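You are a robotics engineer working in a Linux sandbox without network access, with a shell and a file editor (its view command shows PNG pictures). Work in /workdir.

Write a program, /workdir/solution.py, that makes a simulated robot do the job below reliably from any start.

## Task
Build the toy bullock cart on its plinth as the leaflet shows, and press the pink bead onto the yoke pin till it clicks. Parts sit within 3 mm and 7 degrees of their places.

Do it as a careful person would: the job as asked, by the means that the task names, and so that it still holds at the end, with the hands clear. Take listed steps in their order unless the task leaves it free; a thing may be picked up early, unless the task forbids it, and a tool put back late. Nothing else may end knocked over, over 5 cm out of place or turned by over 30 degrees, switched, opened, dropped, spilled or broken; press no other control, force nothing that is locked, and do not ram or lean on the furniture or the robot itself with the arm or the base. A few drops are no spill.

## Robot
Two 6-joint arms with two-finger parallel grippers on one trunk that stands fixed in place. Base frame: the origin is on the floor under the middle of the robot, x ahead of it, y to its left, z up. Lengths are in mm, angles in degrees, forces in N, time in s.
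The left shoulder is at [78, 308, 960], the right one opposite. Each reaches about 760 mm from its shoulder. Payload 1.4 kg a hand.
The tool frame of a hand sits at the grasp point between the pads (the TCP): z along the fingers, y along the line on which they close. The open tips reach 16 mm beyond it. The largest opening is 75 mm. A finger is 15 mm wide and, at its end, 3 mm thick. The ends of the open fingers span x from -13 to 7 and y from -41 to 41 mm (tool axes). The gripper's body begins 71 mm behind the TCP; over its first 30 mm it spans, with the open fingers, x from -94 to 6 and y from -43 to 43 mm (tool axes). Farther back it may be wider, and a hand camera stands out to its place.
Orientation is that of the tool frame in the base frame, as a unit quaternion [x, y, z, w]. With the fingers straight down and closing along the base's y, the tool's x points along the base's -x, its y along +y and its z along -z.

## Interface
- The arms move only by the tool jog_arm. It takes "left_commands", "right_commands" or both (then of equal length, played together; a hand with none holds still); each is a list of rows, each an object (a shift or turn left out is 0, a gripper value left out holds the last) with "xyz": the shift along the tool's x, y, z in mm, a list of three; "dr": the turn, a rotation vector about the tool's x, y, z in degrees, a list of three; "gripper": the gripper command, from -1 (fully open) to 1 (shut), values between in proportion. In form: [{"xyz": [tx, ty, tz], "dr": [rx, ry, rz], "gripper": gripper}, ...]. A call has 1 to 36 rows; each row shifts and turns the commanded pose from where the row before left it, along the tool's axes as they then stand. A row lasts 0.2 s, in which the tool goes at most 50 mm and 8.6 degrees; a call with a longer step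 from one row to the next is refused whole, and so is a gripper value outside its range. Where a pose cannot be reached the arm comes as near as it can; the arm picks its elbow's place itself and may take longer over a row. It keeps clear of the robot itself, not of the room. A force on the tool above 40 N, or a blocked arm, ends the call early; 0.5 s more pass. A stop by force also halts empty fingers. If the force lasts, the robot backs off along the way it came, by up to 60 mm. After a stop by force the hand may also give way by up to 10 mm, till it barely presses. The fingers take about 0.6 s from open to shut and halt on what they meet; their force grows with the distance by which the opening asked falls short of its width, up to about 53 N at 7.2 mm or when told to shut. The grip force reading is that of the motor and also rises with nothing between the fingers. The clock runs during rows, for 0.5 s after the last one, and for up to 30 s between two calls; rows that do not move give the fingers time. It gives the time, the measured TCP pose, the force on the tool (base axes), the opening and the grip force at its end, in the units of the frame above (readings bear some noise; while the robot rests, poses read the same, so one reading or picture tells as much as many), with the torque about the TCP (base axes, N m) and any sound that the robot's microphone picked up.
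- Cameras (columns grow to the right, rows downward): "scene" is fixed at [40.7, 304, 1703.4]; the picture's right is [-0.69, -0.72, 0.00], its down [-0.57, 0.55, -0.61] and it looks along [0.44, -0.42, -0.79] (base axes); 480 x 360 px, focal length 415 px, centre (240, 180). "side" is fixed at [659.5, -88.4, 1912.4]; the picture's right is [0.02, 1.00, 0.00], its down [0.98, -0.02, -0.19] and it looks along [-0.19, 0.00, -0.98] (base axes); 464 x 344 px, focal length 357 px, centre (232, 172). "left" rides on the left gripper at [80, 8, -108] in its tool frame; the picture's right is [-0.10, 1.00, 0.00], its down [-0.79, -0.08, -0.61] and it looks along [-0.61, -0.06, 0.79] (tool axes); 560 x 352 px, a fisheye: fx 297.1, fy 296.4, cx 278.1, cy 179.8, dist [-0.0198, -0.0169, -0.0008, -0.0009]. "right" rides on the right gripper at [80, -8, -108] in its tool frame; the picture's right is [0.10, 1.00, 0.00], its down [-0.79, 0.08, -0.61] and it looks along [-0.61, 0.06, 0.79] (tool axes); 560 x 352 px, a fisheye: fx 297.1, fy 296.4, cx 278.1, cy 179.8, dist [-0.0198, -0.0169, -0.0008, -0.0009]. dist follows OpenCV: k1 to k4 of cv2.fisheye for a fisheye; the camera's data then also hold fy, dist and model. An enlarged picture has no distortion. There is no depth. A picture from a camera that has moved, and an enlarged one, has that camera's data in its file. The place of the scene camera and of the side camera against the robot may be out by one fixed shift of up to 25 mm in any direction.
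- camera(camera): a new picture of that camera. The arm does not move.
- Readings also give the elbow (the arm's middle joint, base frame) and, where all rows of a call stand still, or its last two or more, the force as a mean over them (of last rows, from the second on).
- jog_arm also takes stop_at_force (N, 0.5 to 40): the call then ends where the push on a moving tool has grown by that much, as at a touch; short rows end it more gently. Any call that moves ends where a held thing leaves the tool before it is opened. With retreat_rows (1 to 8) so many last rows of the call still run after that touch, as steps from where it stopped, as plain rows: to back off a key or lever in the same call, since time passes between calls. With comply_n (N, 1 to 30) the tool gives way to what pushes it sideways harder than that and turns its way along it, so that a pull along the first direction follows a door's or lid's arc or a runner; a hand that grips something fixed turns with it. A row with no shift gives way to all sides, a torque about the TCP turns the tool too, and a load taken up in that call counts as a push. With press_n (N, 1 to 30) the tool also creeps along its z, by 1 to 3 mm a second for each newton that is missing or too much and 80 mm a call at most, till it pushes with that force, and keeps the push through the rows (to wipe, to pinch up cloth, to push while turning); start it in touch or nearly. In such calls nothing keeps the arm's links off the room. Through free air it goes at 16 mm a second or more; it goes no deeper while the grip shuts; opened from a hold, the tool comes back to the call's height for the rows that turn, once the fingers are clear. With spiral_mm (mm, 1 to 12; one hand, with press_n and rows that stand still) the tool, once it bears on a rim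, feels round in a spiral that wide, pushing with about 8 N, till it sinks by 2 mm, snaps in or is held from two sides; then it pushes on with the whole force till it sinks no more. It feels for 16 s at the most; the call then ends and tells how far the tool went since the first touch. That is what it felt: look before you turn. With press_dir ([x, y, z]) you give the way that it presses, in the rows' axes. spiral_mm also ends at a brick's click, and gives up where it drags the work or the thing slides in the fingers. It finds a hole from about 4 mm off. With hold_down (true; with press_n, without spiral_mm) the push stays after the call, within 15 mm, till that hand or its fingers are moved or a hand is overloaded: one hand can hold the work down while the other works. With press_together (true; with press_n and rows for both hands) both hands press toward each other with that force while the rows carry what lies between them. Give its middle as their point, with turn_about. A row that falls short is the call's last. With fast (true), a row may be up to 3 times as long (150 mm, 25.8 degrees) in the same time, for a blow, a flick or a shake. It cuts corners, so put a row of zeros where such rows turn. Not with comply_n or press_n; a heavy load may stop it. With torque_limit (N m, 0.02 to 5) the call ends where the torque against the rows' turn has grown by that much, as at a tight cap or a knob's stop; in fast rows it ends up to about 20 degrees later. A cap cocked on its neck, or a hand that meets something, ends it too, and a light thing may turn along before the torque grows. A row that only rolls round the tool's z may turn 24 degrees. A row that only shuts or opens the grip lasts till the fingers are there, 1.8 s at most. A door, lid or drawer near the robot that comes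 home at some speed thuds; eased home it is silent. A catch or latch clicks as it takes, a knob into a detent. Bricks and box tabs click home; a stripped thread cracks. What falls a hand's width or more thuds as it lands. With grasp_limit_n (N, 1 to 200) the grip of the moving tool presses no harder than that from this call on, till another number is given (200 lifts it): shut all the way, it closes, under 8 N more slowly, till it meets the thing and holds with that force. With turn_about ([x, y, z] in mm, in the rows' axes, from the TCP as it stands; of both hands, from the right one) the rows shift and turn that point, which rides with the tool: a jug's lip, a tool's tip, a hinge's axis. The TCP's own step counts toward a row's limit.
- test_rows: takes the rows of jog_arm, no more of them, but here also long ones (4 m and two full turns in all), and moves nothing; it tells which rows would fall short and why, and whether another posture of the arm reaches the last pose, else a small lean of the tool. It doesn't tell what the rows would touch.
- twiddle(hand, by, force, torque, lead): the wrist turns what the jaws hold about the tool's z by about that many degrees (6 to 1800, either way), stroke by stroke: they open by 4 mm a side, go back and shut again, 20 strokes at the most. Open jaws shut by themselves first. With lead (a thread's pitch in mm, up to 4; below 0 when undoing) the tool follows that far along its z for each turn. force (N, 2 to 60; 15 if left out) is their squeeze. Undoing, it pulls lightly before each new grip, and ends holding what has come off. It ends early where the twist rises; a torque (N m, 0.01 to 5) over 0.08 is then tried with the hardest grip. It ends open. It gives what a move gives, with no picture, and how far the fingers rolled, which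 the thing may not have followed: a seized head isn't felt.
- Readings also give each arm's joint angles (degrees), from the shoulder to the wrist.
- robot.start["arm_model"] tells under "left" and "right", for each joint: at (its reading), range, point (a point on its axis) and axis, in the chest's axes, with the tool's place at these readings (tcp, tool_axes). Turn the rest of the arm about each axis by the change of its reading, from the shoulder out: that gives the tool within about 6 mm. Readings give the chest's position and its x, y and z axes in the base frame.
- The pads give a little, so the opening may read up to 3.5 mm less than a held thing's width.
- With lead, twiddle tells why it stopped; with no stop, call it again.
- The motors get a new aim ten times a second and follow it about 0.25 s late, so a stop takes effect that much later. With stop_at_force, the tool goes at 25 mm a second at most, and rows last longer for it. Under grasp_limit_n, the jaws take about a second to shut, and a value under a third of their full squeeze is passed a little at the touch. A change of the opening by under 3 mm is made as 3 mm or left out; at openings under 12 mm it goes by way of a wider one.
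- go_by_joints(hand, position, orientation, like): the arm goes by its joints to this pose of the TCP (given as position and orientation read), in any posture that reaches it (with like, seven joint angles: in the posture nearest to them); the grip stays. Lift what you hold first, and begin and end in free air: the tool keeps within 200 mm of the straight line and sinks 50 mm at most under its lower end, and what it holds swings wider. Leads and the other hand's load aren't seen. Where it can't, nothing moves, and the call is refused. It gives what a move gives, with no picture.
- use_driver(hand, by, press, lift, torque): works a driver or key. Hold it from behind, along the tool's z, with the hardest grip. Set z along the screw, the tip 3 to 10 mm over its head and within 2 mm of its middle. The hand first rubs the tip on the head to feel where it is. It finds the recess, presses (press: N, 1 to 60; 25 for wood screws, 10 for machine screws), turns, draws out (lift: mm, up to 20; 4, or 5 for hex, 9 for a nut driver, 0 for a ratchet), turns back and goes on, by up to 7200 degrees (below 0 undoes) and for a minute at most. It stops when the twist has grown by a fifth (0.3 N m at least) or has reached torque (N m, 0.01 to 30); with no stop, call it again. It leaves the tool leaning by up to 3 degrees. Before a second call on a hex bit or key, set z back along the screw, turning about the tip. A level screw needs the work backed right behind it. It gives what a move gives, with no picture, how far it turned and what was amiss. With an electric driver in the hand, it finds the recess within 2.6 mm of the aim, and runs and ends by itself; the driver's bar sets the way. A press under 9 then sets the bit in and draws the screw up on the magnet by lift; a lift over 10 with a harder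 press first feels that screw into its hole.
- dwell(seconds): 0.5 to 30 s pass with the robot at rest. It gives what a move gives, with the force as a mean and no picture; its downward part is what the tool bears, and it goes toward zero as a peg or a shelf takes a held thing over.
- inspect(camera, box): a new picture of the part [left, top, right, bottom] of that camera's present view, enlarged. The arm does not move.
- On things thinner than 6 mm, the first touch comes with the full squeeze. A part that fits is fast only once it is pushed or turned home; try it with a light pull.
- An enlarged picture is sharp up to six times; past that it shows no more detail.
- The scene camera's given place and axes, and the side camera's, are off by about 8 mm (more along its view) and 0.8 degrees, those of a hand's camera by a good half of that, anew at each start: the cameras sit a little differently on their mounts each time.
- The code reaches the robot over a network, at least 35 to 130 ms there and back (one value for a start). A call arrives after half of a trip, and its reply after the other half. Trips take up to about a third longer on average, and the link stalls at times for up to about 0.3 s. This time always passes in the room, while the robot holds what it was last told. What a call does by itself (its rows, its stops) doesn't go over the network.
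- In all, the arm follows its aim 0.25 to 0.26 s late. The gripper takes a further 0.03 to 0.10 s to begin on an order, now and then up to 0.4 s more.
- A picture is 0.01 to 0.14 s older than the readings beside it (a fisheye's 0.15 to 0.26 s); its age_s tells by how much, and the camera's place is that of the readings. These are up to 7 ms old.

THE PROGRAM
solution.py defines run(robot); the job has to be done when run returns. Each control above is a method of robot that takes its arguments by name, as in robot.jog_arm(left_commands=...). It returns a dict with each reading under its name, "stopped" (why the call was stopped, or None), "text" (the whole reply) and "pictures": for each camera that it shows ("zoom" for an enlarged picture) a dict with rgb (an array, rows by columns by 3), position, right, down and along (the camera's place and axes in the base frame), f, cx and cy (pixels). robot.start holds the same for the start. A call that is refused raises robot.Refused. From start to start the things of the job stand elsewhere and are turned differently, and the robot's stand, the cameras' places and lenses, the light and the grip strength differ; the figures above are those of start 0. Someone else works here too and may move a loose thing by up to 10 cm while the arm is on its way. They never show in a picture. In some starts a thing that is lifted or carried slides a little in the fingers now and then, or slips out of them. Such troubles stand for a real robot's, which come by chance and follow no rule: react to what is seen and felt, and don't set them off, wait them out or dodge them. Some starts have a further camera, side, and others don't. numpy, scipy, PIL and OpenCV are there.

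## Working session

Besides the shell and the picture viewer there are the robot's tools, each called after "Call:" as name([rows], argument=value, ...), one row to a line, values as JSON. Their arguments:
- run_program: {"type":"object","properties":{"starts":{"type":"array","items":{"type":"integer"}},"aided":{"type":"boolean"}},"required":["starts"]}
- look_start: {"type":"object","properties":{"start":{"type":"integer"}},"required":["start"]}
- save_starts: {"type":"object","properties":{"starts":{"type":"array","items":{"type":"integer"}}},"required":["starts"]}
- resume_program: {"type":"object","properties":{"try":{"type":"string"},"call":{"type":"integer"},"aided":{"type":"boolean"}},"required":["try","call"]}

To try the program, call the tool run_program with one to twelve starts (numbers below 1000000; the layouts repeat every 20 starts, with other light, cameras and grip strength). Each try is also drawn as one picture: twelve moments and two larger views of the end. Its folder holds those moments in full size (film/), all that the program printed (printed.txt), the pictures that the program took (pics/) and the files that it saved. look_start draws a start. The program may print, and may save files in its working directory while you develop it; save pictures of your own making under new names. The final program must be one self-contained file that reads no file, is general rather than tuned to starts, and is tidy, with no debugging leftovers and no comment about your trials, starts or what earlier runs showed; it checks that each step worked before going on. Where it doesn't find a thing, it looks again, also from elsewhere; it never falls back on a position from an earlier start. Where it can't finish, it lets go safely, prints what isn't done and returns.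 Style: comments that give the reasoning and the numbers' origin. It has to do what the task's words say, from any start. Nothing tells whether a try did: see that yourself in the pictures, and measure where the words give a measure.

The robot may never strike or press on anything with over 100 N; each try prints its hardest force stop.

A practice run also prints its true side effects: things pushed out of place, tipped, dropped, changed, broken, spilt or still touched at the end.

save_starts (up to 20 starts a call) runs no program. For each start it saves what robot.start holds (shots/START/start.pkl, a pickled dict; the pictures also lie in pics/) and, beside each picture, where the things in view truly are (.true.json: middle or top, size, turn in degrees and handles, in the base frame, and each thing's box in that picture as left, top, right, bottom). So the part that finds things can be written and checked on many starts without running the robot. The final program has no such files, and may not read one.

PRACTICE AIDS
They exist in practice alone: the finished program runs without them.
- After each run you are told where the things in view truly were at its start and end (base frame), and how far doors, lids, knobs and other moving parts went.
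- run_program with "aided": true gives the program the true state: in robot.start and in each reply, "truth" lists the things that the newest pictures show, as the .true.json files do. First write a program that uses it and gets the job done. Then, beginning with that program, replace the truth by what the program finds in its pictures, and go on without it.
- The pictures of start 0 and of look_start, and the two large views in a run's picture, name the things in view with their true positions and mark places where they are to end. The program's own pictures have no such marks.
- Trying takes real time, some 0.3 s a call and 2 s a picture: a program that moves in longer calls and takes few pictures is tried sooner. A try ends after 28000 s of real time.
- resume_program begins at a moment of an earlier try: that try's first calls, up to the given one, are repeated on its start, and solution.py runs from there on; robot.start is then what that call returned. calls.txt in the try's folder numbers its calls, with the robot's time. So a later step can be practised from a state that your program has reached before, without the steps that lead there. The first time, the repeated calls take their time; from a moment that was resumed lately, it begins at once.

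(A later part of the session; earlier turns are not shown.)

```bash
cd /workdir; cat src/i_job.py
```

```text
# ---------------------------------------------------------------- picking and fitting

PRESSING = 12       # how much an upright tool matters for a push fit: leaning by 20 degrees it gives 22 N, by 40 only 12 N


def near_fingers(hand, part):
    """Points that a picture of the part at the fingertips has to hold."""
    points, tips = carry(part.pose(), part.shape.extremes), carry(hand.pose(), 10 * Z)
    return np.vstack([points[np.linalg.norm(points - tips, axis=1) < 110], around(tips, 45)])


class Fitting:
    """One go at fitting a held part, while the camera of its hand and that of the other hand watch from two sides."""

    def __init__(self, fitter, hand, station, copy):
        self.fitter, self.hand, self.station, self.copy = fitter, hand, station, copy
        self.part, self.watcher, self.sights, self.pressed = hand.held, None, [], False

    def tool(self, gap):
        """The tool's pose with the part's tips that far before the mouths."""
        station = self.station
        return shift((station.depth + gap) * station.way_out()) @ station.pose() @ self.copy @ inverse(self.part.local)

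    def tips(self):
        return carry(self.part.local @ inverse(self.copy), self.station.tips)

    def course(self, station, height, aside=0):
        """The points of the tool to steer by, where they are with the part that high in a station, and the way out."""
        points = (self.station.lane or self.station).tips
        return (carry(self.part.local @ inverse(self.copy), points), carry(station.pose(), points + height * Z) + aside,
                station.way_out())

    def height(self):
        return self.station.miss(self.part)[:, 2].max()

    def gap(self):
        return self.station.miss(self.part)[:, 2].min() - self.station.depth

    def inside(self):
        """Whether the part is in so far that it would stay. It is then never pulled out again: if it is tilted,
        it locks in its hole and takes the cart along."""
        station = self.station
        return self.pressed or (-8 < self.height() < 0.58 * station.depth and station.aside(self.part) < 4 + station.play)

    def doubt(self):
        """The covariance of the tips against their base, along the station's axes."""
        axes, tips = self.station.pose()[:3, :3], carry(self.hand.pose(), self.tips())
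        return np.mean([axes.T @ self.part.doubt(self.station.base, tip) @ axes for tip in tips], 0)

    def doubt_across(self):
        return np.sqrt(np.linalg.eigvalsh(self.doubt()[:2, :2])[-1])

    def scene(self):
        """What the pictures have to hold: the part, and enough of the base to tell where the mouths are."""
        middle, base = self.station.mouths().mean(0), self.station.base
        points = carry(base.pose(), base.shape.points[::5])
        return np.vstack([points[np.linalg.norm(points - middle, axis=1) < 100], around(middle, 45), near_fingers(self.hand, self.part)])

    def watch(self, *cameras):
        """Looks through these cameras, or through both."""
        seen, base = {}, self.station.base
        for camera in cameras or [self.hand.camera] + [self.watcher] * (self.watcher is not None):
            before = self.station.miss(self.part)  # DEV
            for thing, support in self.fitter.look(camera, self.scene(), self.part, base).support.items():
                seen[thing] = max(support, seen.get(thing, 0))
            log('   miss', self.station.miss(self.part).round(2).tolist(), 'was', before.round(1).tolist(), (rotvec(self.station.misfit(self.part)) / DEG).round(1), 'sd', np.sqrt(np.diag(self.doubt())).round(2))
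        for thing in base, self.part:
            if not cameras and seen.get(thing, 1) < World.FAIR - 0.05:
                thing.checked = thing is self.hand.held
                raise Trouble(f'the {thing.name} is not where it should be')

    def post_watcher(self):
        """Brings the other camera to where it will tell most about the tips, once they are just before the mouths."""
        fitter, world, hand, station = self.fitter, self.fitter.world, self.hand, self.station
        things, real, home = [self.part, station.base, *hand.fingers], world.remember(), self.tool(-station.depth)

        def judge(camera):
            world.foresee(camera.preview(points), things)
            return 14 * self.doubt_across() + 4 * np.sqrt(self.doubt()[2, 2])

        postures = [joints for joints in hand.joints_for(np.array([self.tool(6), home, home @ shift(-BACK_OFF * Z)]))
                    if np.all(np.isfinite(joints))] + [hand.joints]
        hand.stand(postures[0], hand.width)
        hand.wander(10)
        points = self.scene()
        world.foresee(hand.camera.preview(points), things)
        ranked = fitter.rank_views([fitter.other(hand)], station.mouths().mean(0) + 5 * station.way_out(), (240, 310, 390, 480), 32,
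                                   judge, self.sights, postures)
        world.restore(real)
        camera = fitter.take_view(ranked, self.sights)
        log('   views', len(ranked), [(round(r[0], 1), r[3].round(2).tolist()) for r in ranked[:3]], 'took', camera and self.sights[-1].round(2))
        if camera is not None:
            self.watcher = camera
            self.watch(camera)

    def approach(self):
        """After a long way the hand may be 20 mm off, so it first stops where the part and the fingertips have that room."""
        fitter, hand, gaps = self.fitter, self.hand, np.array([25, 37, 50, 65])
        postures = hand.joints_for(np.array([self.tool(gap) for gap in gaps]))
        centres, radii = fitter.balls(hand, np.nan_to_num(postures), hand.width)
        rooms = Room(fitter.world, self.part).gaps(centres[:, radii < 6], radii[radii < 6], 20)
        rooms += np.minimum(body_gaps(centres, radii) - 10, 0)
        log('   rooms', rooms.round(1), hand.strain(postures).round(1))
        fitter.travel(hand, postures[np.argmin(np.minimum(hand.strain(postures), 99) + gaps / 8 - rooms)])
        self.part.loosen(1, 0.3)
        self.watch(self.hand.camera)
        self.post_watcher()

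    def line_up(self, aside):
        """Brings the tips before the mouths, till a look finds no more than a small correction to be made."""
        hand, station = self.hand, self.station
        for count in range(7):
            if Room(self.fitter.world, self.part).crowding(self.tool(-station.depth)[None], [hand.width], station.lift(), 7)[0] == np.inf:
                raise Trouble(f'there is no room for the hand as the {self.part.name} sits in it')
            if self.gap() > 17 or station.tilt(self.part) > (2.2 + 0.7 * count) * DEG:
                # With all joints at work it may stray by 4 mm.
                hand.slide(*[self.tool(self.gap() - 5)] * int(self.gap() > 30), self.tool(13), pace=0.3)
                hand.trim(*self.course(station, station.depth, aside), 7, 1.5)
            else:
                moved = hand.trim(*self.course(station, station.depth, aside), 5, 0.6 if station.lane is None else 1.2)
                if moved < 2.5 + 1.5 * count:
                    return
                if moved == np.inf:
                    self.back_out()
            self.watch()
            if self.doubt_across() > 0.65 and len(self.sights) < 2:
                self.post_watcher()
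        raise Trouble(f'the {self.part.name} can not be lined up')

    def back_out(self):
        hand, way, gap = self.hand, self.station.way_out(), self.gap()
        if gap < -3:
            hand.withdraw((9 - gap) * way, 0.2)
        else:
            hand.back_off(self.tips(), way, max(7 - gap, 4))
        self.fitter.shaken(hand)

    def wiggle(self, force, sideways):
        """Pushes the part in lightly, with a growing push all round and a twist to and fro."""
        axes, angles = self.station.pose()[:3, :3], np.arange(18) * 60 * DEG
        sizes = np.linspace(0.45, 1, len(angles)) * sideways
        sizes[[0, -1]] = 0
        pushes = np.c_[sizes * np.cos(angles), sizes * np.sin(angles), np.full(len(angles), -force)]
        twists = np.outer(100 * sizes * np.sin(0.75 * angles) * (not self.part.kind.round), Z)
        self.hand.bear(self.tips().mean(0), np.c_[pushes @ axes.T, twists @ axes.T])
        log('   wiggled', self.station.miss(self.part).round(2).tolist())

    def feel_in(self):
        """Whether the part has begun to go in. Held up on the rim, it feels about; if it then shows right in the mouth,
        it does so once more, and harder."""
        station, part = self.station, self.part
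        for force in (1.5, 2.6):
            if self.height() > station.depth - 0.55 * min(station.depth, 11):
                self.wiggle(force, 2.6 if part.name == 'bullock' else 1.7)
            self.fitter.shaken(self.hand, pushed=True)
            if self.gap() < -1.5:
                self.watch()
                if station.engages(part) or self.inside():
                    return True
            if self.gap() > -1.5 or station.aside(part) > 1.5:
                break
        return False

    def enter(self):
        """Gets the tips into the mouths. After two misses the pictures are taken to be a little off, and it aims aside."""
        hand, station = self.hand, self.station
        for misses, offset in enumerate([(0, 0), (0, 0), (0, 1), (0, -1), (1, 0), (-1, 0)]):
            aside = 1.2 * station.pose()[:3, :2] @ np.linalg.eigh(self.doubt()[:2, :2])[1] @ offset
            self.line_up(aside)
            hand.stab(*self.course(station, station.depth, aside), min(station.depth + 2, 11))
            log('   stabbed', station.miss(self.part).round(2).tolist(), 'lag', ((hand.aim - hand.joints) / DEG).round(1))
            if self.feel_in():
                return
            self.back_out()
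            self.watch()
            if misses % 2 == 0:
                self.post_watcher()
        raise Trouble(f'the {self.part.name} does not go in')

    def seat(self):
        """Takes a part that has begun to go in home, or so near that its weight does the rest."""
        hand, station = self.hand, self.station
        falls = station.way_out()[2]
        for count, force in enumerate((0, 0, 2, 3.5)[int(falls > 0.5) + int(self.height() < 3.5):]):
            if station.miss(self.part)[:, 2].mean() < 1.5 + falls * (0.8 + 0.5 * count) + 2 * self.part.must_click:
                break
            if force:       # the arm gives by about 4 mm a newton
                self.wiggle(force + min(self.height(), 8) / 4, 0.7 + force / 2)
            else:
                hand.slide(*[self.tool(self.gap() + 3)] * count, self.tool(-station.depth - 2), pace=GENTLY, free=False)
                log('   slid', station.miss(self.part).round(2).tolist(), 'lag', ((hand.aim - hand.joints) / DEG).round(1))
            self.fitter.shaken(hand, pushed=True)
            self.watch()

    def follow_lane(self):
        """Takes a wheel home along its lane, by 17 mm at a time and setting it straight before each push.
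        At the end it aims beyond its place, and farther with each try."""
        hand, part, lane = self.hand, self.part, self.station.lane

        def tool(height):
            return lane.base.pose() @ lane.local_for(part, height) @ inverse(part.local)

        for count in range(7):
            height = self.height()
            if height < 1.1 + 0.15 * count:
                break
            log('   lane', lane.miss(part).round(1).tolist(), 'tilt %.1f' % (lane.tilt(part) / DEG))
            if lane.tilt(part) > 1.5 * DEG:
                hand.slide(tool(height), pace=0.3, free=False)
            hand.trim(*self.course(lane, min(self.height(), lane.depth + 2))[:2], tolerance=1.4)
            log('   lane', lane.miss(part).round(1).tolist(), 'tilt %.1f' % (lane.tilt(part) / DEG))
            hand.slide(tool(max(height - 17, -1.5 - count / 2)), pace=GENTLY, free=False)
            log('   slid', self.station.miss(self.part).round(2).tolist(), 'lane', lane.miss(self.part).round(1).tolist(), 'lag', ((hand.aim - hand.joints) / DEG).round(1))
            self.fitter.shaken(hand, pushed=True)
            self.watch()

    def press_home(self):
        """Presses ever harder, within the 6 to 30 N that push fits need, till there is a click. The robot ends the call
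        where the wrist gives by 20 degrees; a push that leans a little toward the tool's own direction puts that off."""
        hand, self.pressed = self.hand, True
        way = unit(0.35 * hand.pose()[:3, 2] - self.station.way_out())
        try:
            for force in (11, 14, 17, 20, 24, 29, 34):
                if self.part.must_click:
                    hand.bear(self.tips()[0], [np.r_[force * way, 0, 0, 0]])
                    log('   pressed', force, self.station.miss(self.part).round(2).tolist(), self.part.must_click)
            hand.relax()
        except Trouble:
            if hand.held is None:
                raise
        self.fitter.shaken(hand)
        if self.part.must_click:
            raise Trouble(f'the {self.part.name} does not click')

    def let_go(self):
        station, part, height = self.station, self.part, max(self.height(), 0)
        self.fitter.release(self.hand, station.base)
        self.fitter.shaken(self.hand)
        fall = height * station.way_out()[2] / 2
        station.assume(part, height - fall, 1 + fall)
        self.watch()
        part.checked = station.engages(part) if part.must_click else station.holds(part)
        if not part.checked:
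            raise Trouble(f'the {part.name} does not sit right')

    def run(self, begun=False):
        """Fits the part, or only takes it home if it has begun to go in. From the side the wrist is too soft
        to press; a part that has to click is then left on its pin, to be taken anew from above."""
        log('fit', self.part.name, 'at', self.station.pose()[:3, 3].round(), 'z', self.tool(0)[:3, 2].round(2), 'q', (self.hand.joints_for(self.tool(0)) / DEG).round())
        if not begun:
            self.approach()
        try:
            if not begun:
                self.enter()
            elif not self.part.must_click:
                self.post_watcher()
            if self.part.must_click and (begun or angle_between(self.hand.pose()[:3, 2], -Z) < 25 * DEG):
                self.press_home()
            elif self.station.lane is not None:
                self.follow_lane()
            else:
                self.seat()
            if not self.inside():
                raise Trouble(f'the {self.part.name} does not go home')
        except Trouble:
            if self.hand.held is not None and self.inside():
                self.let_go()
            elif self.hand.held is not None:
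                self.hand.withdraw(max(20 - self.gap(), 10) * self.station.way_out(), 0.2)
                self.fitter.shaken(self.hand)
            raise
        self.let_go()


class Fitter(Robot):
    """Takes parts from where they lie to where they are wanted."""

    def __init__(self, robot):
        super().__init__(robot)
        self.fitted = {}        # station: part
< truncated lines 283-496 >
...             self.lift(hand)
                if route.pivot is not None and not part.kind.round:
                    self.see_roll(hand, route.pivot)
                    if goals is not None and route.goals is not goals:      # only now can the rest of the way be planned
                        continue
            station, copy = route.put(hand)
            if station.depth:
                Fitting(self, hand, station, copy).run()
            else:
                self.put_down(hand, station, copy)
            if goals is None or (station in goals and not part.must_click):
                return station
        raise Trouble(f'the {part.name} got no nearer to its place')


# ---------------------------------------------------------------- the job

def leaflet_steps(world):
    """The parts in the leaflet's order, each with its places."""
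    plinth, bed, sides = world.plinth, world.bed, (1, -1)

    def pair(x):
        return [(x, 0, 0), (-x, 0, 0)]

    def on_deck(xs, ys):
        return [Station(bed, shift(x, y, DECK), 9) for x in xs for y in ys]

    def on_axle(side):
        """A wheel hangs so low that its rim would catch the plinth's side. So from there on it is held high,
        which rocks the bed by half of what its pegs allow. Askew by over 3 degrees it locks, so it is steered
        by two points of its axis."""
        local = along(side * Y, (0, side * (BOLSTER + HUB + 0.5), AXLE_Z))
        lane = Station(plinth, on_posts @ turn(X, side * 3 * DEG) @ local, 28, [-HUB * Z, 28 * Z])
        return Station(bed, local, 40, [-HUB * Z], 0.8, lane)

    stakes, on_posts = np.multiply(STAKE_Y, sides), shift(BED_X, 0, POST_TOP)
    return [('bullock', [Station(plinth, shift(POCKET_X, side * POCKET_Y, POCKET_FLOOR), SLAB - POCKET_FLOOR, pair(34), 0.7)
                         for side in sides]),
            ('bed', [Station(plinth, on_posts, 8.7, pair(PEG_X))]),
            ('wheel', [on_axle(side) for side in sides]),
            ('linchpin', [Station(bed, shift(0, side * PIN_Y, AXLE_Z + 4.87), 11) for side in sides]),
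            ('driver', on_deck([RIDER_X], [0])),
            ('churn', on_deck([-RIDER_X], [0])),
            ('yellow stake', on_deck([0], stakes)),
            ('red stake', on_deck([STAKE_X, -STAKE_X], stakes)),
            ('rail', [Station(bed, shift(0, y, DECK + STAKE_TOP), 12.2, pair(STAKE_X)) for y in stakes]),
            ('yoke', [Station(bed, shift(YOKE_X, 0, POLE_TOP) @ turn(Z, 90 * DEG), 16.6, pair(20), drop=2.5)]),
            ('bead', [Station(bed, shift(YOKE_X, 0, 15), 10, [(0, 0, 0)])])]


class Job(Fitter):
    PATIENCE = 7        # tries at one step
    # While the second of each pair is in its place on that side of the cart, the first can't have left its own.
    HELD_BY = {'bed': 'wheel', 'wheel': 'linchpin', 'yellow stake': 'rail', 'red stake': 'rail', 'yoke': 'bead'}

    def __init__(self, robot):
        super().__init__(robot)
        self.steps, self.plinth_ready, self.failures = leaflet_steps(self.world), False, collections.Counter()
        for name, stations in self.steps:
            for part in self.world.named(name):
                part.seats = [(station.base, station.local) for station in stations]

    def loose_parts(self):
        return [part for part in self.world.parts if part not in self.world.racked]

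    def survey(self):
        world = self.world
        self.search([world.left_tray, world.right_tray, world.plinth] + self.loose_parts())
        for thing in [world.left_tray, world.right_tray] + self.loose_parts() + [world.plinth]:
            self.locate(thing)

    def plinth_places(self):
        """The plinth's own pose, and others near the table's edge in which it is clear of the trays. Each has a cost:
        for the move, for tight room, and for loose parts that would have to be cleared away."""
        world, yaws = self.world, turn(Z, np.arange(-180, 180, 5) * DEG)
        x, y, k = (grid.ravel() for grid in np.meshgrid((0, 12, 25, 45), np.arange(-180, 240, 5), np.arange(len(yaws))))
        edge = world.table.shape.points[:, 0].min() + abs(yaws[k, 0, :2]) @ PLINTH_HALF
        poses = world.table.pose() @ shift(np.c_[edge + x, y, 0 * x]) @ yaws[k]
        rims = np.vstack([carry(thing.pose(), thing.shape.points[::3]) for thing in (world.left_tray, world.right_tray)])
        gaps = outside_cart(carry(inverse(poses), rims[abs(rims[:, 2] - TABLE_TOP - 8) < 4])).min(1)
        costs = 3 + 12 * np.exp(-gaps / 6)
        order = np.argsort(costs + x / 15)
        order = order[gaps[order] > 4]
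        order = order[np.unique((k // 3 + 100 * (y // 30))[order], return_index=True)[1]]      # the best of each neighbourhood
        poses, costs = np.vstack([world.plinth.pose()[None], poses[order]]), np.r_[0, costs[order]]
        for part in self.loose_parts():
            costs += 3 * (outside_cart(carry(inverse(poses) @ part.pose(), part.shape.extremes)).min(1) < 14)
        return poses, costs

    def choose_plinth_place(self):
        """The plinth is loose, and mostly stands where the arms reach it only at full stretch. This imagines the whole
        job done at each of its places, and returns the one where that is easiest; None if that is where it stands."""
        world, hands = self.world, self.hands
        places, costs = self.plinth_places()
        world.plinth_stops, real = places[1::len(places) // 40 + 1], world.remember()
        work = [(world.plinth, Station(None, world.plinth.pose()))] + [
            pair for name, stations in self.steps for pair in zip(world.named(name), stations)]
        picks = [Route(world, hands, part, [], 14).table(Station(None, part.pose(), 12), True).min(-1) for part, _ in work]
        bead, pin = work[-1]
        work, picks = work + [(bead, Station(pin.base, pin.local, upright=PRESSING))], picks + [np.zeros(picks[-1].shape)]
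        world.scenery = [world.plinth]
        for (part, station), pick in zip(work, picks):
            route = Route(world, hands, part, [], 5)
            tools, copies = (station.pose() @ route.grasps.tools).reshape(-1, 4, 4), route.grasps.tools.shape[1]
            tools, grasps = tools[tools[:, 2, 2] < 0.1], np.flatnonzero(tools[:, 2, 2] < 0.1) // copies
            crowding = route.room.crowding(tools, route.opening(route.grasps.widths[grasps], station), station.lift())
            moves, best = places @ inverse(world.plinth.pose()), np.full(len(places), 25.0)
            for hand, own in zip(hands, pick):
                # A loose part can be put down and taken anew in any other way.
                anew = np.inf if part in world.racked else Route.REGRASP + (3 if np.isfinite(own).any() else 12)
                totals = crowding + route.grasps.costs[grasps] / 2 + np.minimum(own[grasps], anew)
                order = np.argsort(totals)[:np.sum(totals < 25)]
                order = order[np.unique(np.round(3 * tools[order, :3, 1:3]), axis=0, return_index=True)[1]]     # one for each direction
                best = np.minimum(best, (totals[order] + awkwardness(hand, moves[:, None] @ tools[order], (
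                    moves[:, :3, :3] @ station.lift())[:, None], station.upright)).min(1, initial=np.inf))
            best[0] *= part is not world.plinth
            costs += best + best ** 2 / 20      # one hard step is worse than several that are a little awkward
            if part is not world.plinth:
                part.parent, part.local = station.base, station.local
                world.scenery.append(part)
        world.restore(real)
        log('plinth to', places[costs.argmin()][:3, 3].round(), (rotvec(places[costs.argmin()]) / DEG).round(), 'cost %.0f stay %.0f of %d' % (costs.min(), costs[0], len(costs)))
        return places[costs.argmin()] if costs.argmin() else None

    def place_plinth(self):
        world = self.world
        self.survey()
        place = self.choose_plinth_place()
        world.plinth_place = world.plinth.pose() if place is None else place
        for part in self.loose_parts():
            if outside_cart(carry(inverse(world.plinth_place) @ part.pose(), part.shape.extremes)).min() < 14:
                self.bring(part, None)
        if place is not None:
            self.bring(world.plinth, [Station(None, place)])
        self.plinth_ready = True

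    def add_part(self, name, stations):
        free = [station for station in stations if station not in self.fitted]
        parts = [part for part in self.world.named(name) if part not in self.fitted.values()]
        # What is in hand or half fitted comes first; of racked parts the nearest, which frees the way to the others.
        # After repeated failures another one has its turn.
        parts.sort(key=lambda part: (part.parent not in self.hands + [free[0].base], len(part.grips) // 3, part.middle()[0]))
        part = parts[0]
        self.locate(free[0].base)
        self.locate(part)
        there = [station for station in free if part.parent not in self.hands and station.holds(part)]
        station = there[0] if there else self.bring(part, free)
        part.hand_over(station.base)
        self.fitted[station] = part
        print(f'A {name} is in its place.')

    def audit(self):
        """Looks the cart over from near by. A part that two views fail to show in its place, and none does, counts as
        loose again. Returns whether there is no such part."""
        world, unsure, misses, sights = self.world, dict(self.fitted), collections.Counter(), []
        self.locate(world.plinth)
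        while unsure and len(sights) < 5:
            parts = list(unsure.values())
            points = np.vstack([around(part.middle(), min(part.shape.reach, 60) + 20) for part in parts])
            camera = self.view(parts, points, (250, 320), 42, sights)
            if camera is None:
                break
            self.shaken(camera.hand)
            for station, part in unsure.items():
                station.assume(part, 0.5, 1.5)
            support = self.look(camera, points, world.plinth, *parts).support
            if support.get(world.plinth, 1) < World.FAIR:
                world.plinth.checked = False
                self.locate(world.plinth)
                continue
            for station, part in list(unsure.items()):
                if support.get(part, 0) > part.good - 0.1 and station.holds(part):
                    del unsure[station]
                elif part in support:
                    log('   unsure', part.name, round(support[part], 2), station.miss(part).round(1).tolist(), round(station.tilt(part) / DEG))
                    misses[part] += 1
        self.unseen.clear()
        firm = {(part.name, side) for station, part in self.fitted.items() if station not in unsure
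                for side in (0, np.sign(station.local[1, 3]))}
        amiss = {station: part for station, part in unsure.items()
                 if misses[part] > 1 and (self.HELD_BY.get(part.name), np.sign(station.local[1, 3])) not in firm}
        for station, part in amiss.items():
            log('TROUBLE', 'audit', part.name)
            part.checked = False
            part.jolt(4)
            del self.fitted[station]
        return not amiss

    def free_hands(self, let_go):
        """Gets both hands into free air; a held part is put down if so wanted."""
        for hand in self.hands:
            if hand.held is not None:
                hand.withdraw(15 * Z)
                hand.held.jolt(1)
            elif Room(self.world).arm_gaps(hand, hand.joints[None], [hand.width])[0] < 8:
                hand.grip(np.clip(hand.width + 9, 13, OPEN))
                hand.withdraw(-BACK_OFF * hand.pose()[:3, 2])
        for hand in self.hands:
            if hand.held is not None and let_go:
                self.bring(hand.held, None)

    def next_step(self):
        if not self.plinth_ready:
            return 'plinth', self.place_plinth
        for name, stations in self.steps:
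            if not all(station in self.fitted for station in stations):
                return name, lambda: self.add_part(name, stations)
        return 'check', self.audit

    def build(self):
        """Does the first step that isn't done, till the finished cart has passed its check. After a failure the cart
        is checked, too, and every second time the part is taken anew."""
        failed = False
        while True:
            name, step = self.next_step()
            try:
                if failed:
                    failed = False
                    self.world.doubt_all()
                    self.free_hands(self.failures[name] % 2 == 0)
                    if self.fitted and not self.audit():
                        continue
                checkpoint(self)
                passed = step()
                if passed:
                    return
                if name == 'check':
                    raise Trouble('not all parts are seen in their places')
                self.failures[name] = max(0, self.failures[name] - 2)
                for station, part in self.fitted.items():
                    if not station.holds(part) or self.unseen[part] > 2:
                        raise Trouble(f'the {part.name} seems to have left its place')
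            except Exception as trouble:        # also errors of calculation, as from a picture with next to nothing in it
                log('TROUBLE', trouble if isinstance(trouble, Trouble) else __import__('traceback').format_exc())
                self.failures[name], failed = self.failures[name] + 1, True
                if self.failures[name] >= self.PATIENCE:
                    raise Trouble(trouble)
                print(f'Trying the {name} again, because {trouble}.')

    def undone(self):
        return [name for name, stations in self.steps for station in stations if station not in self.fitted]

    def stand_clear(self):
        """Puts down what is held and takes both hands away. Where that fails, a hand lets go just above what lies under it."""
        for last_resort in (False, False, True):
            try:
                for hand in self.hands:
                    if last_resort and hand.held is not None:
                        points = carry(hand.held.pose(), hand.held.shape.extremes)
                        hand.withdraw((3 - (points[:, 2] - self.world.ground(points)).min()) * Z, GENTLY)
                        self.release(hand, None)
                self.free_hands(True)
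                for hand in self.hands:
                    self.park(hand)
                return
            except Exception as trouble:
                print(f'The hands are not clear yet, because {trouble}.')


def run(robot):
    job = Job(robot)
    try:
        job.build()
        print('The cart is built, and the bead has clicked.')
    except Trouble as trouble:
        print(f'Gave up, because {trouble}. Not done: {", ".join(job.undone()) or "the last check"}.')
    job.stand_clear()


def log(*words):
    print(*words)


def checkpoint(job):
    pass
```

```bash
cd /workdir; sed -n 278,500p src/i_job.py
```

```text
    """Takes parts from where they lie to where they are wanted."""

    def __init__(self, robot):
        super().__init__(robot)
        self.fitted = {}        # station: part

    def shaken(self, hand, pushed=False):
        """After a touch, the hand may have bent, the part slid in it and the plinth shifted. While it is pushed on,
        the bed rocks on its posts by up to 7 degrees."""
        hand.wander(30)
        if hand.held is not None:
            hand.held.loosen(1.5, 0.5)
        self.world.plinth.jolt(0.6)
        for station, part in self.fitted.items():
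            station.assume(part, np.clip(station.misfit(part)[2, 3], 0, 3) if part.name == 'wheel' else 0, 0.5)
        if self.world.bed in self.fitted.values():
            self.world.bed.loosen(np.array([3.5 if pushed else 1, 0, 0]), 0, about=np.zeros(3))

    def choose_grasp(self, part, goals):
        """The route, hand, width and grasp. Where room is tight, the fingers open less, or take the part to a better
        place first."""
        loose, options = part.parent is None, []
        rest = Station(None, part.pose(), 0 if loose else 12, upright=PRESSING if part.must_click and not loose else 1)
        for spare, makeshift, drawback in ((14, False, 0), (8, False, 1.5), (9, True, 3.5))[:2 + (len(part.kind.makeshifts) > 0)]:
            if all(cost > 2 + drawback for cost, _ in options):
                route = Route(self.world, self.hands, part, None if makeshift else goals, spare, makeshift)
                choice = route.pick(rest)
                options += [(choice[0] + drawback, (route, *choice[1:]))] if choice else []
        if not options:
            part.checked = False
            raise Trouble(f'there is no way to take the {part.name} to its place')
        log('   tightness', [round(option[0], 1) for option in options])
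        return min(options, key=lambda option: option[0])[1]

    def reach_for(self, part, goals):
        """Chooses a grasp that leads to one of the goals, and brings the open hand before it."""
        for _ in range(4):
            self.locate(part)
            route, hand, width, grasp = self.choose_grasp(part, goals)
            tool = part.pose() @ grasp
            log('pick', part.name, hand.name, 'cost %.1f' % route.cost, 'direct' if route.next in route.goals else 'via', 'w %.1f' % width, 'at', tool[:3, 3].round(), 'z', tool[:3, 2].round(2), 'grasp', grasp[:3, 3].round(), 'q', (hand.joints_for(tool) / DEG).round())
            # The fingers open wider than planned where that leaves them more room.
            openings = np.minimum(route.opening(width) + np.arange(0, 13, 4), OPEN)
            costs = Room(self.world).crowding(np.tile(tool, (4, 1, 1)), openings, np.zeros(3), 5) - 0.02 * openings
            log('   opening', openings[costs.argmin()] - route.opening(width), costs.round(2))
            self.travel(hand, hand.joints_for(tool @ shift(-BACK_OFF * Z)), openings[costs.argmin()])
            part.jolt(0.5)
            if self.spot(hand.camera, part, np.vstack([near_fingers(hand, part), around(tool[:3, 3], 50)])):
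                copies = part.kind.copies[part.kind.alike] @ grasp
                changes = inverse(tool) @ part.pose() @ copies
                best = np.argmax(np.trace(changes, axis1=1, axis2=2))
                if np.linalg.norm(changes[best, :3, 3]) < 16 and np.linalg.norm(rotvec(changes[best])) < 12 * DEG:
                    return hand, route, width, copies[best]
            elif part.parent is not None:
                part.parent.checked = False
        raise Trouble(f'the {part.name} does not stay where it is seen')

    def grasp(self, part, goals):
        """Grasps a part in a way that leads to one of its goals. Returns the hand and the route."""
        hand, route, width, grasp = self.reach_for(part, goals)
        part.grips.append((hand, grasp))

        def tool(gap=0):
            return part.pose() @ grasp @ shift(-gap * Z)

        def miss():
            return (inverse(hand.pose()) @ tool())[:3, 3]

        part.checked = False
        aside = int(np.linalg.norm(miss()[:2]) > 3)
        hand.slide(*[tool(0.8 * BACK_OFF)] * aside, tool(11), tool(2), pace=[0.5] * (1 + aside) + [GENTLY])
        for count in range(4):
            part.jolt(0.3)
            seen = self.look(hand.camera, near_fingers(hand, part), part).support.get(part, 0)
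            if seen < World.FAIR - 0.05 or np.linalg.norm(miss()) > 17:        # to follow it then would only drag it on
                raise Trouble(f'the {part.name} is not between the fingers')
            moved = hand.trim(np.zeros((1, 3)), tool()[None, :3, 3])
            if np.linalg.norm(miss()) < 3.5 + 0.3 * count:
                if moved < 6 or moved == np.inf or count >= 2:
                    break
            elif count < 3:     # a fingertip stands on something: it is lifted, lined up and set down anew
                tips, way = np.array([12 * Z]), -hand.pose()[:3, 2]
                hand.back_off(tips, way, 6)
                hand.trim(tips, carry(tool(3), tips), way, 6, 1)
                hand.stab(tips, carry(tool(3), tips), way, 3)
        else:
            raise Trouble(f'the fingers do not get round the {part.name}')
        aside = miss()[1]
        log('  grasp error', miss().round(1), (rotvec(inverse(hand.pose()) @ tool()) / DEG).round(1))
        hand.grip(0)
        log('  width', hand.width)
        if not (max(width - 4.5, 0.5) if route.pivot is None else 3) < hand.width < width + 2.5:         # the pads give by up to 3.5 mm
            raise Trouble(f'the fingers closed to {hand.width:.0f} mm on the {part.name}, not to {width:.0f} mm')
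        part.hand_over(hand)
        part.local, part.checked, hand.held = shift(-aside * Y) @ part.local, True, part
        part.loosen(3, np.array([0.8, 1, 0.8]))
        return hand, route

    def astray(self, part):
        """Whether this is a linchpin that stands on the left tray, but not in one of the holes made for it."""
        local = inverse(self.world.left_tray.pose()) @ part.pose()
        return (part.name == 'linchpin' and local[2, 2] > 0.7 and np.all(abs(local[:2, 3]) < TRAY_HALF)
                and np.linalg.norm(LEFT_HOLES - local[:2, 3], axis=1).min() > 9)

    def lift(self, hand):
        """Lifts what is held. A light part comes up by 28 of the 35 mm asked, and the arm reads 2 to 4 N. A linchpin
        that is astray may stick in the tray; it then slips from the fingers or takes the tray along, which shows as 7 N."""
        part, start = hand.held, hand.pose()
        part.stuck = self.astray(part)
        hand.slide(shift(35 * Z) @ start, pace=0.3, free=False)
        part.stuck = part.stuck and hand.load > 4.5 and (hand.pose() - start)[2, 3] < 28.5
        if part.stuck:
            hand.slide(start, pace=0.3, free=False)
            self.release(hand, None)
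            part.checked = False
            raise Trouble(f'the {part.name} sticks in the tray')

    def levers(self, pin):
        """Both poses of the tool, and the width, with one finger behind a pin's head and the other on the table before
        the tray. The first one's tip is then 7 mm over the tray, and the head in the middle of its pad."""
        tray = self.world.left_tray.pose()
        local = inverse(tray) @ pin.pose()
        foot = np.array([-TRAY_HALF[0], local[1, 3], -TRAY_HEIGHT])
        across = unit((local[0, 3] + 11 - foot[0], 0, TRAY_HEIGHT + 7))
        down, width = np.cross(Y, across), np.max((carry(local, pin.shape.points) - foot) @ across)
        axes = np.array([np.c_[side * Y, side * across, down] for side in (1, -1)])
        return tray @ frame(axes, foot + width / 2 * across) @ shift(1.5, 0, -16), width

    def prise(self, pin):
        """Frees a pin that sticks. A squeeze against the tray's near edge tips the head over its shoulder, which levers
        the peg out. It gives way like that only along the tray, not across it."""
        tray = self.world.left_tray

        def look(camera, jolt):
            pin.loosen(4 * jolt, jolt)
            tray.jolt(jolt)
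            self.look(camera, around(pin.middle(), 80), pin, tray)

        def tool(gap):
            return self.levers(pin)[0][side] @ shift(-gap * Z)

        for _ in range(3):
            self.locate(pin)
            look(self.view([pin], around(pin.middle(), 80), (220, 300), 65, []) or self.cameras[0], 3)
            tools, width = self.levers(pin)
            opening = min(width + 14, OPEN)
            costs = Room(self.world, pin).costs(self.hands, tools @ shift(-9 * Z), np.full(2, opening), Station(None, pin.pose()), graze=4)
            log('   prise', costs.round(1).tolist(), width, self.astray(pin))
            if not self.astray(pin) or opening < width + 8 or costs.min() == np.inf:
                break
            number, side = np.unravel_index(costs.argmin(), costs.shape)
            hand, pin.checked = self.hands[number], False
            self.travel(hand, hand.joints_for(tool(BACK_OFF)), opening)
            for gap, pace in (22, 0.3), (9, GENTLY):
                look(hand.camera, 0.5)
                hand.slide(tool(gap), pace=pace, free=False)
            look(hand.camera, 0.5)
            hand.trim(np.zeros((1, 3)), tool(7)[None, :3, 3], tolerance=1.2)
            hand.grip(width + 6)
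            hand.slide(tool(-1), pace=GENTLY, free=False)
            for squeeze in 3, 8, 13, 18, 18:        # in steps, lest the pin be flung
                hand.grip(max(width - squeeze, 13))
            hand.grip(opening)
            hand.withdraw(-BACK_OFF * hand.pose()[:3, 2])
        pin.stuck = False

    def see_roll(self, hand, pivot):
        """A bar or a base that is pinched aslant may stay so, or roll till its faces lie on the pads."""
        world, part = self.world, hand.held
        period, sliding = (np.pi, 2.5) if part.name == 'bullock' else (np.pi / 2, 0.7)
        tilt = (np.arctan2(part.local[1, 2], part.local[1, 1]) + (period - np.pi) / 2) % period - period / 2
        picture, before, tries = hand.camera.zoom(near_fingers(hand, part)), world.remember(), []
        for roll in np.linspace(0, tilt, int(abs(tilt) / (8 * DEG)) + 2):
            part.local = shift(pivot) @ turn(part.local[:3, 0], roll) @ shift(-pivot) @ part.local
            part.loosen(3, sliding)
            tries.append((self.read(picture, part).support.get(part, 0), world.remember()))
            log('   roll', round(roll / DEG), 'of', round(tilt / DEG), round(tries[-1][0], 2), 'left', round(np.arctan2(part.local[1, 2], part.local[1, 1]) / DEG, 1))
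            world.restore(before)
        world.restore(max(tries, key=lambda one: one[0])[1])

    def put_down(self, hand, station, copy):
        part = hand.held

        def tool(gap):
            return shift(gap * Z) @ station.pose() @ copy @ inverse(part.local)

        log('put', part.name, 'at', station.pose()[:3, 3].round(), 'up', station.pose()[:3, 2].round(2), 'z', tool(0)[:3, 2].round(2))
        self.travel(hand, hand.joints_for(tool(25)))
        self.look(hand.camera, around(part.middle(), min(part.shape.reach + 80, 150)), part)
        hand.slide(tool(7), tool(-2), pace=(0.3, GENTLY), free=False)
        self.release(hand, None)
        part.put(None, self.world.settle(part.shape, station.pose() @ copy), 0.1, 0.1)
        part.jolt(1.5)
        self.spot(hand.camera, part, around(part.middle(), min(part.shape.reach + 40, 150)))

    def release(self, hand, base):
        """Opens the fingers as far as there is room for, and draws them back."""
        part, hand.held = hand.held, None
        part.hand_over(base)
        openings = np.clip(hand.width + np.array([20, 14, 9, 6]), 13, OPEN)
        gaps = Room(self.world, part).arm_gaps(hand, np.tile(hand.joints, (4, 1)), openings)
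        hand.grip(openings[np.argmax(np.minimum(gaps, (2.5, 2.5, 2.5, 0)))])      # the least only where more would touch
        hand.withdraw(-BACK_OFF * hand.pose()[:3, 2])

    def bring(self, part, goals):
        """Takes a part to one of the goals, if need be by way of other places, and returns that goal.
        With no goals, any place that is out of the way will do."""
        for _ in range(6):
            if part.parent in self.hands:
                hand, route = part.parent, Route(self.world, self.hands, part, goals, 14)
            else:
                if part.stuck:
                    self.prise(part)
                begun = [goal for goal in goals or [] if goal.depth and part in self.world.scenery and goal.engages(part)]
                hand, route = self.grasp(part, begun or goals)
                if begun and (part.must_click or begun[0].engages(part)):
                    Fitting(self, hand, begun[0], begun[0].copy_for(part)).run(begun=True)
                    return begun[0]
                self.lift(hand)
                if route.pivot is not None and not part.kind.round:
                    self.see_roll(hand, route.pivot)
                    if goals is not None and route.goals is not goals:      # only now can the rest of the way be planned
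                        continue
```

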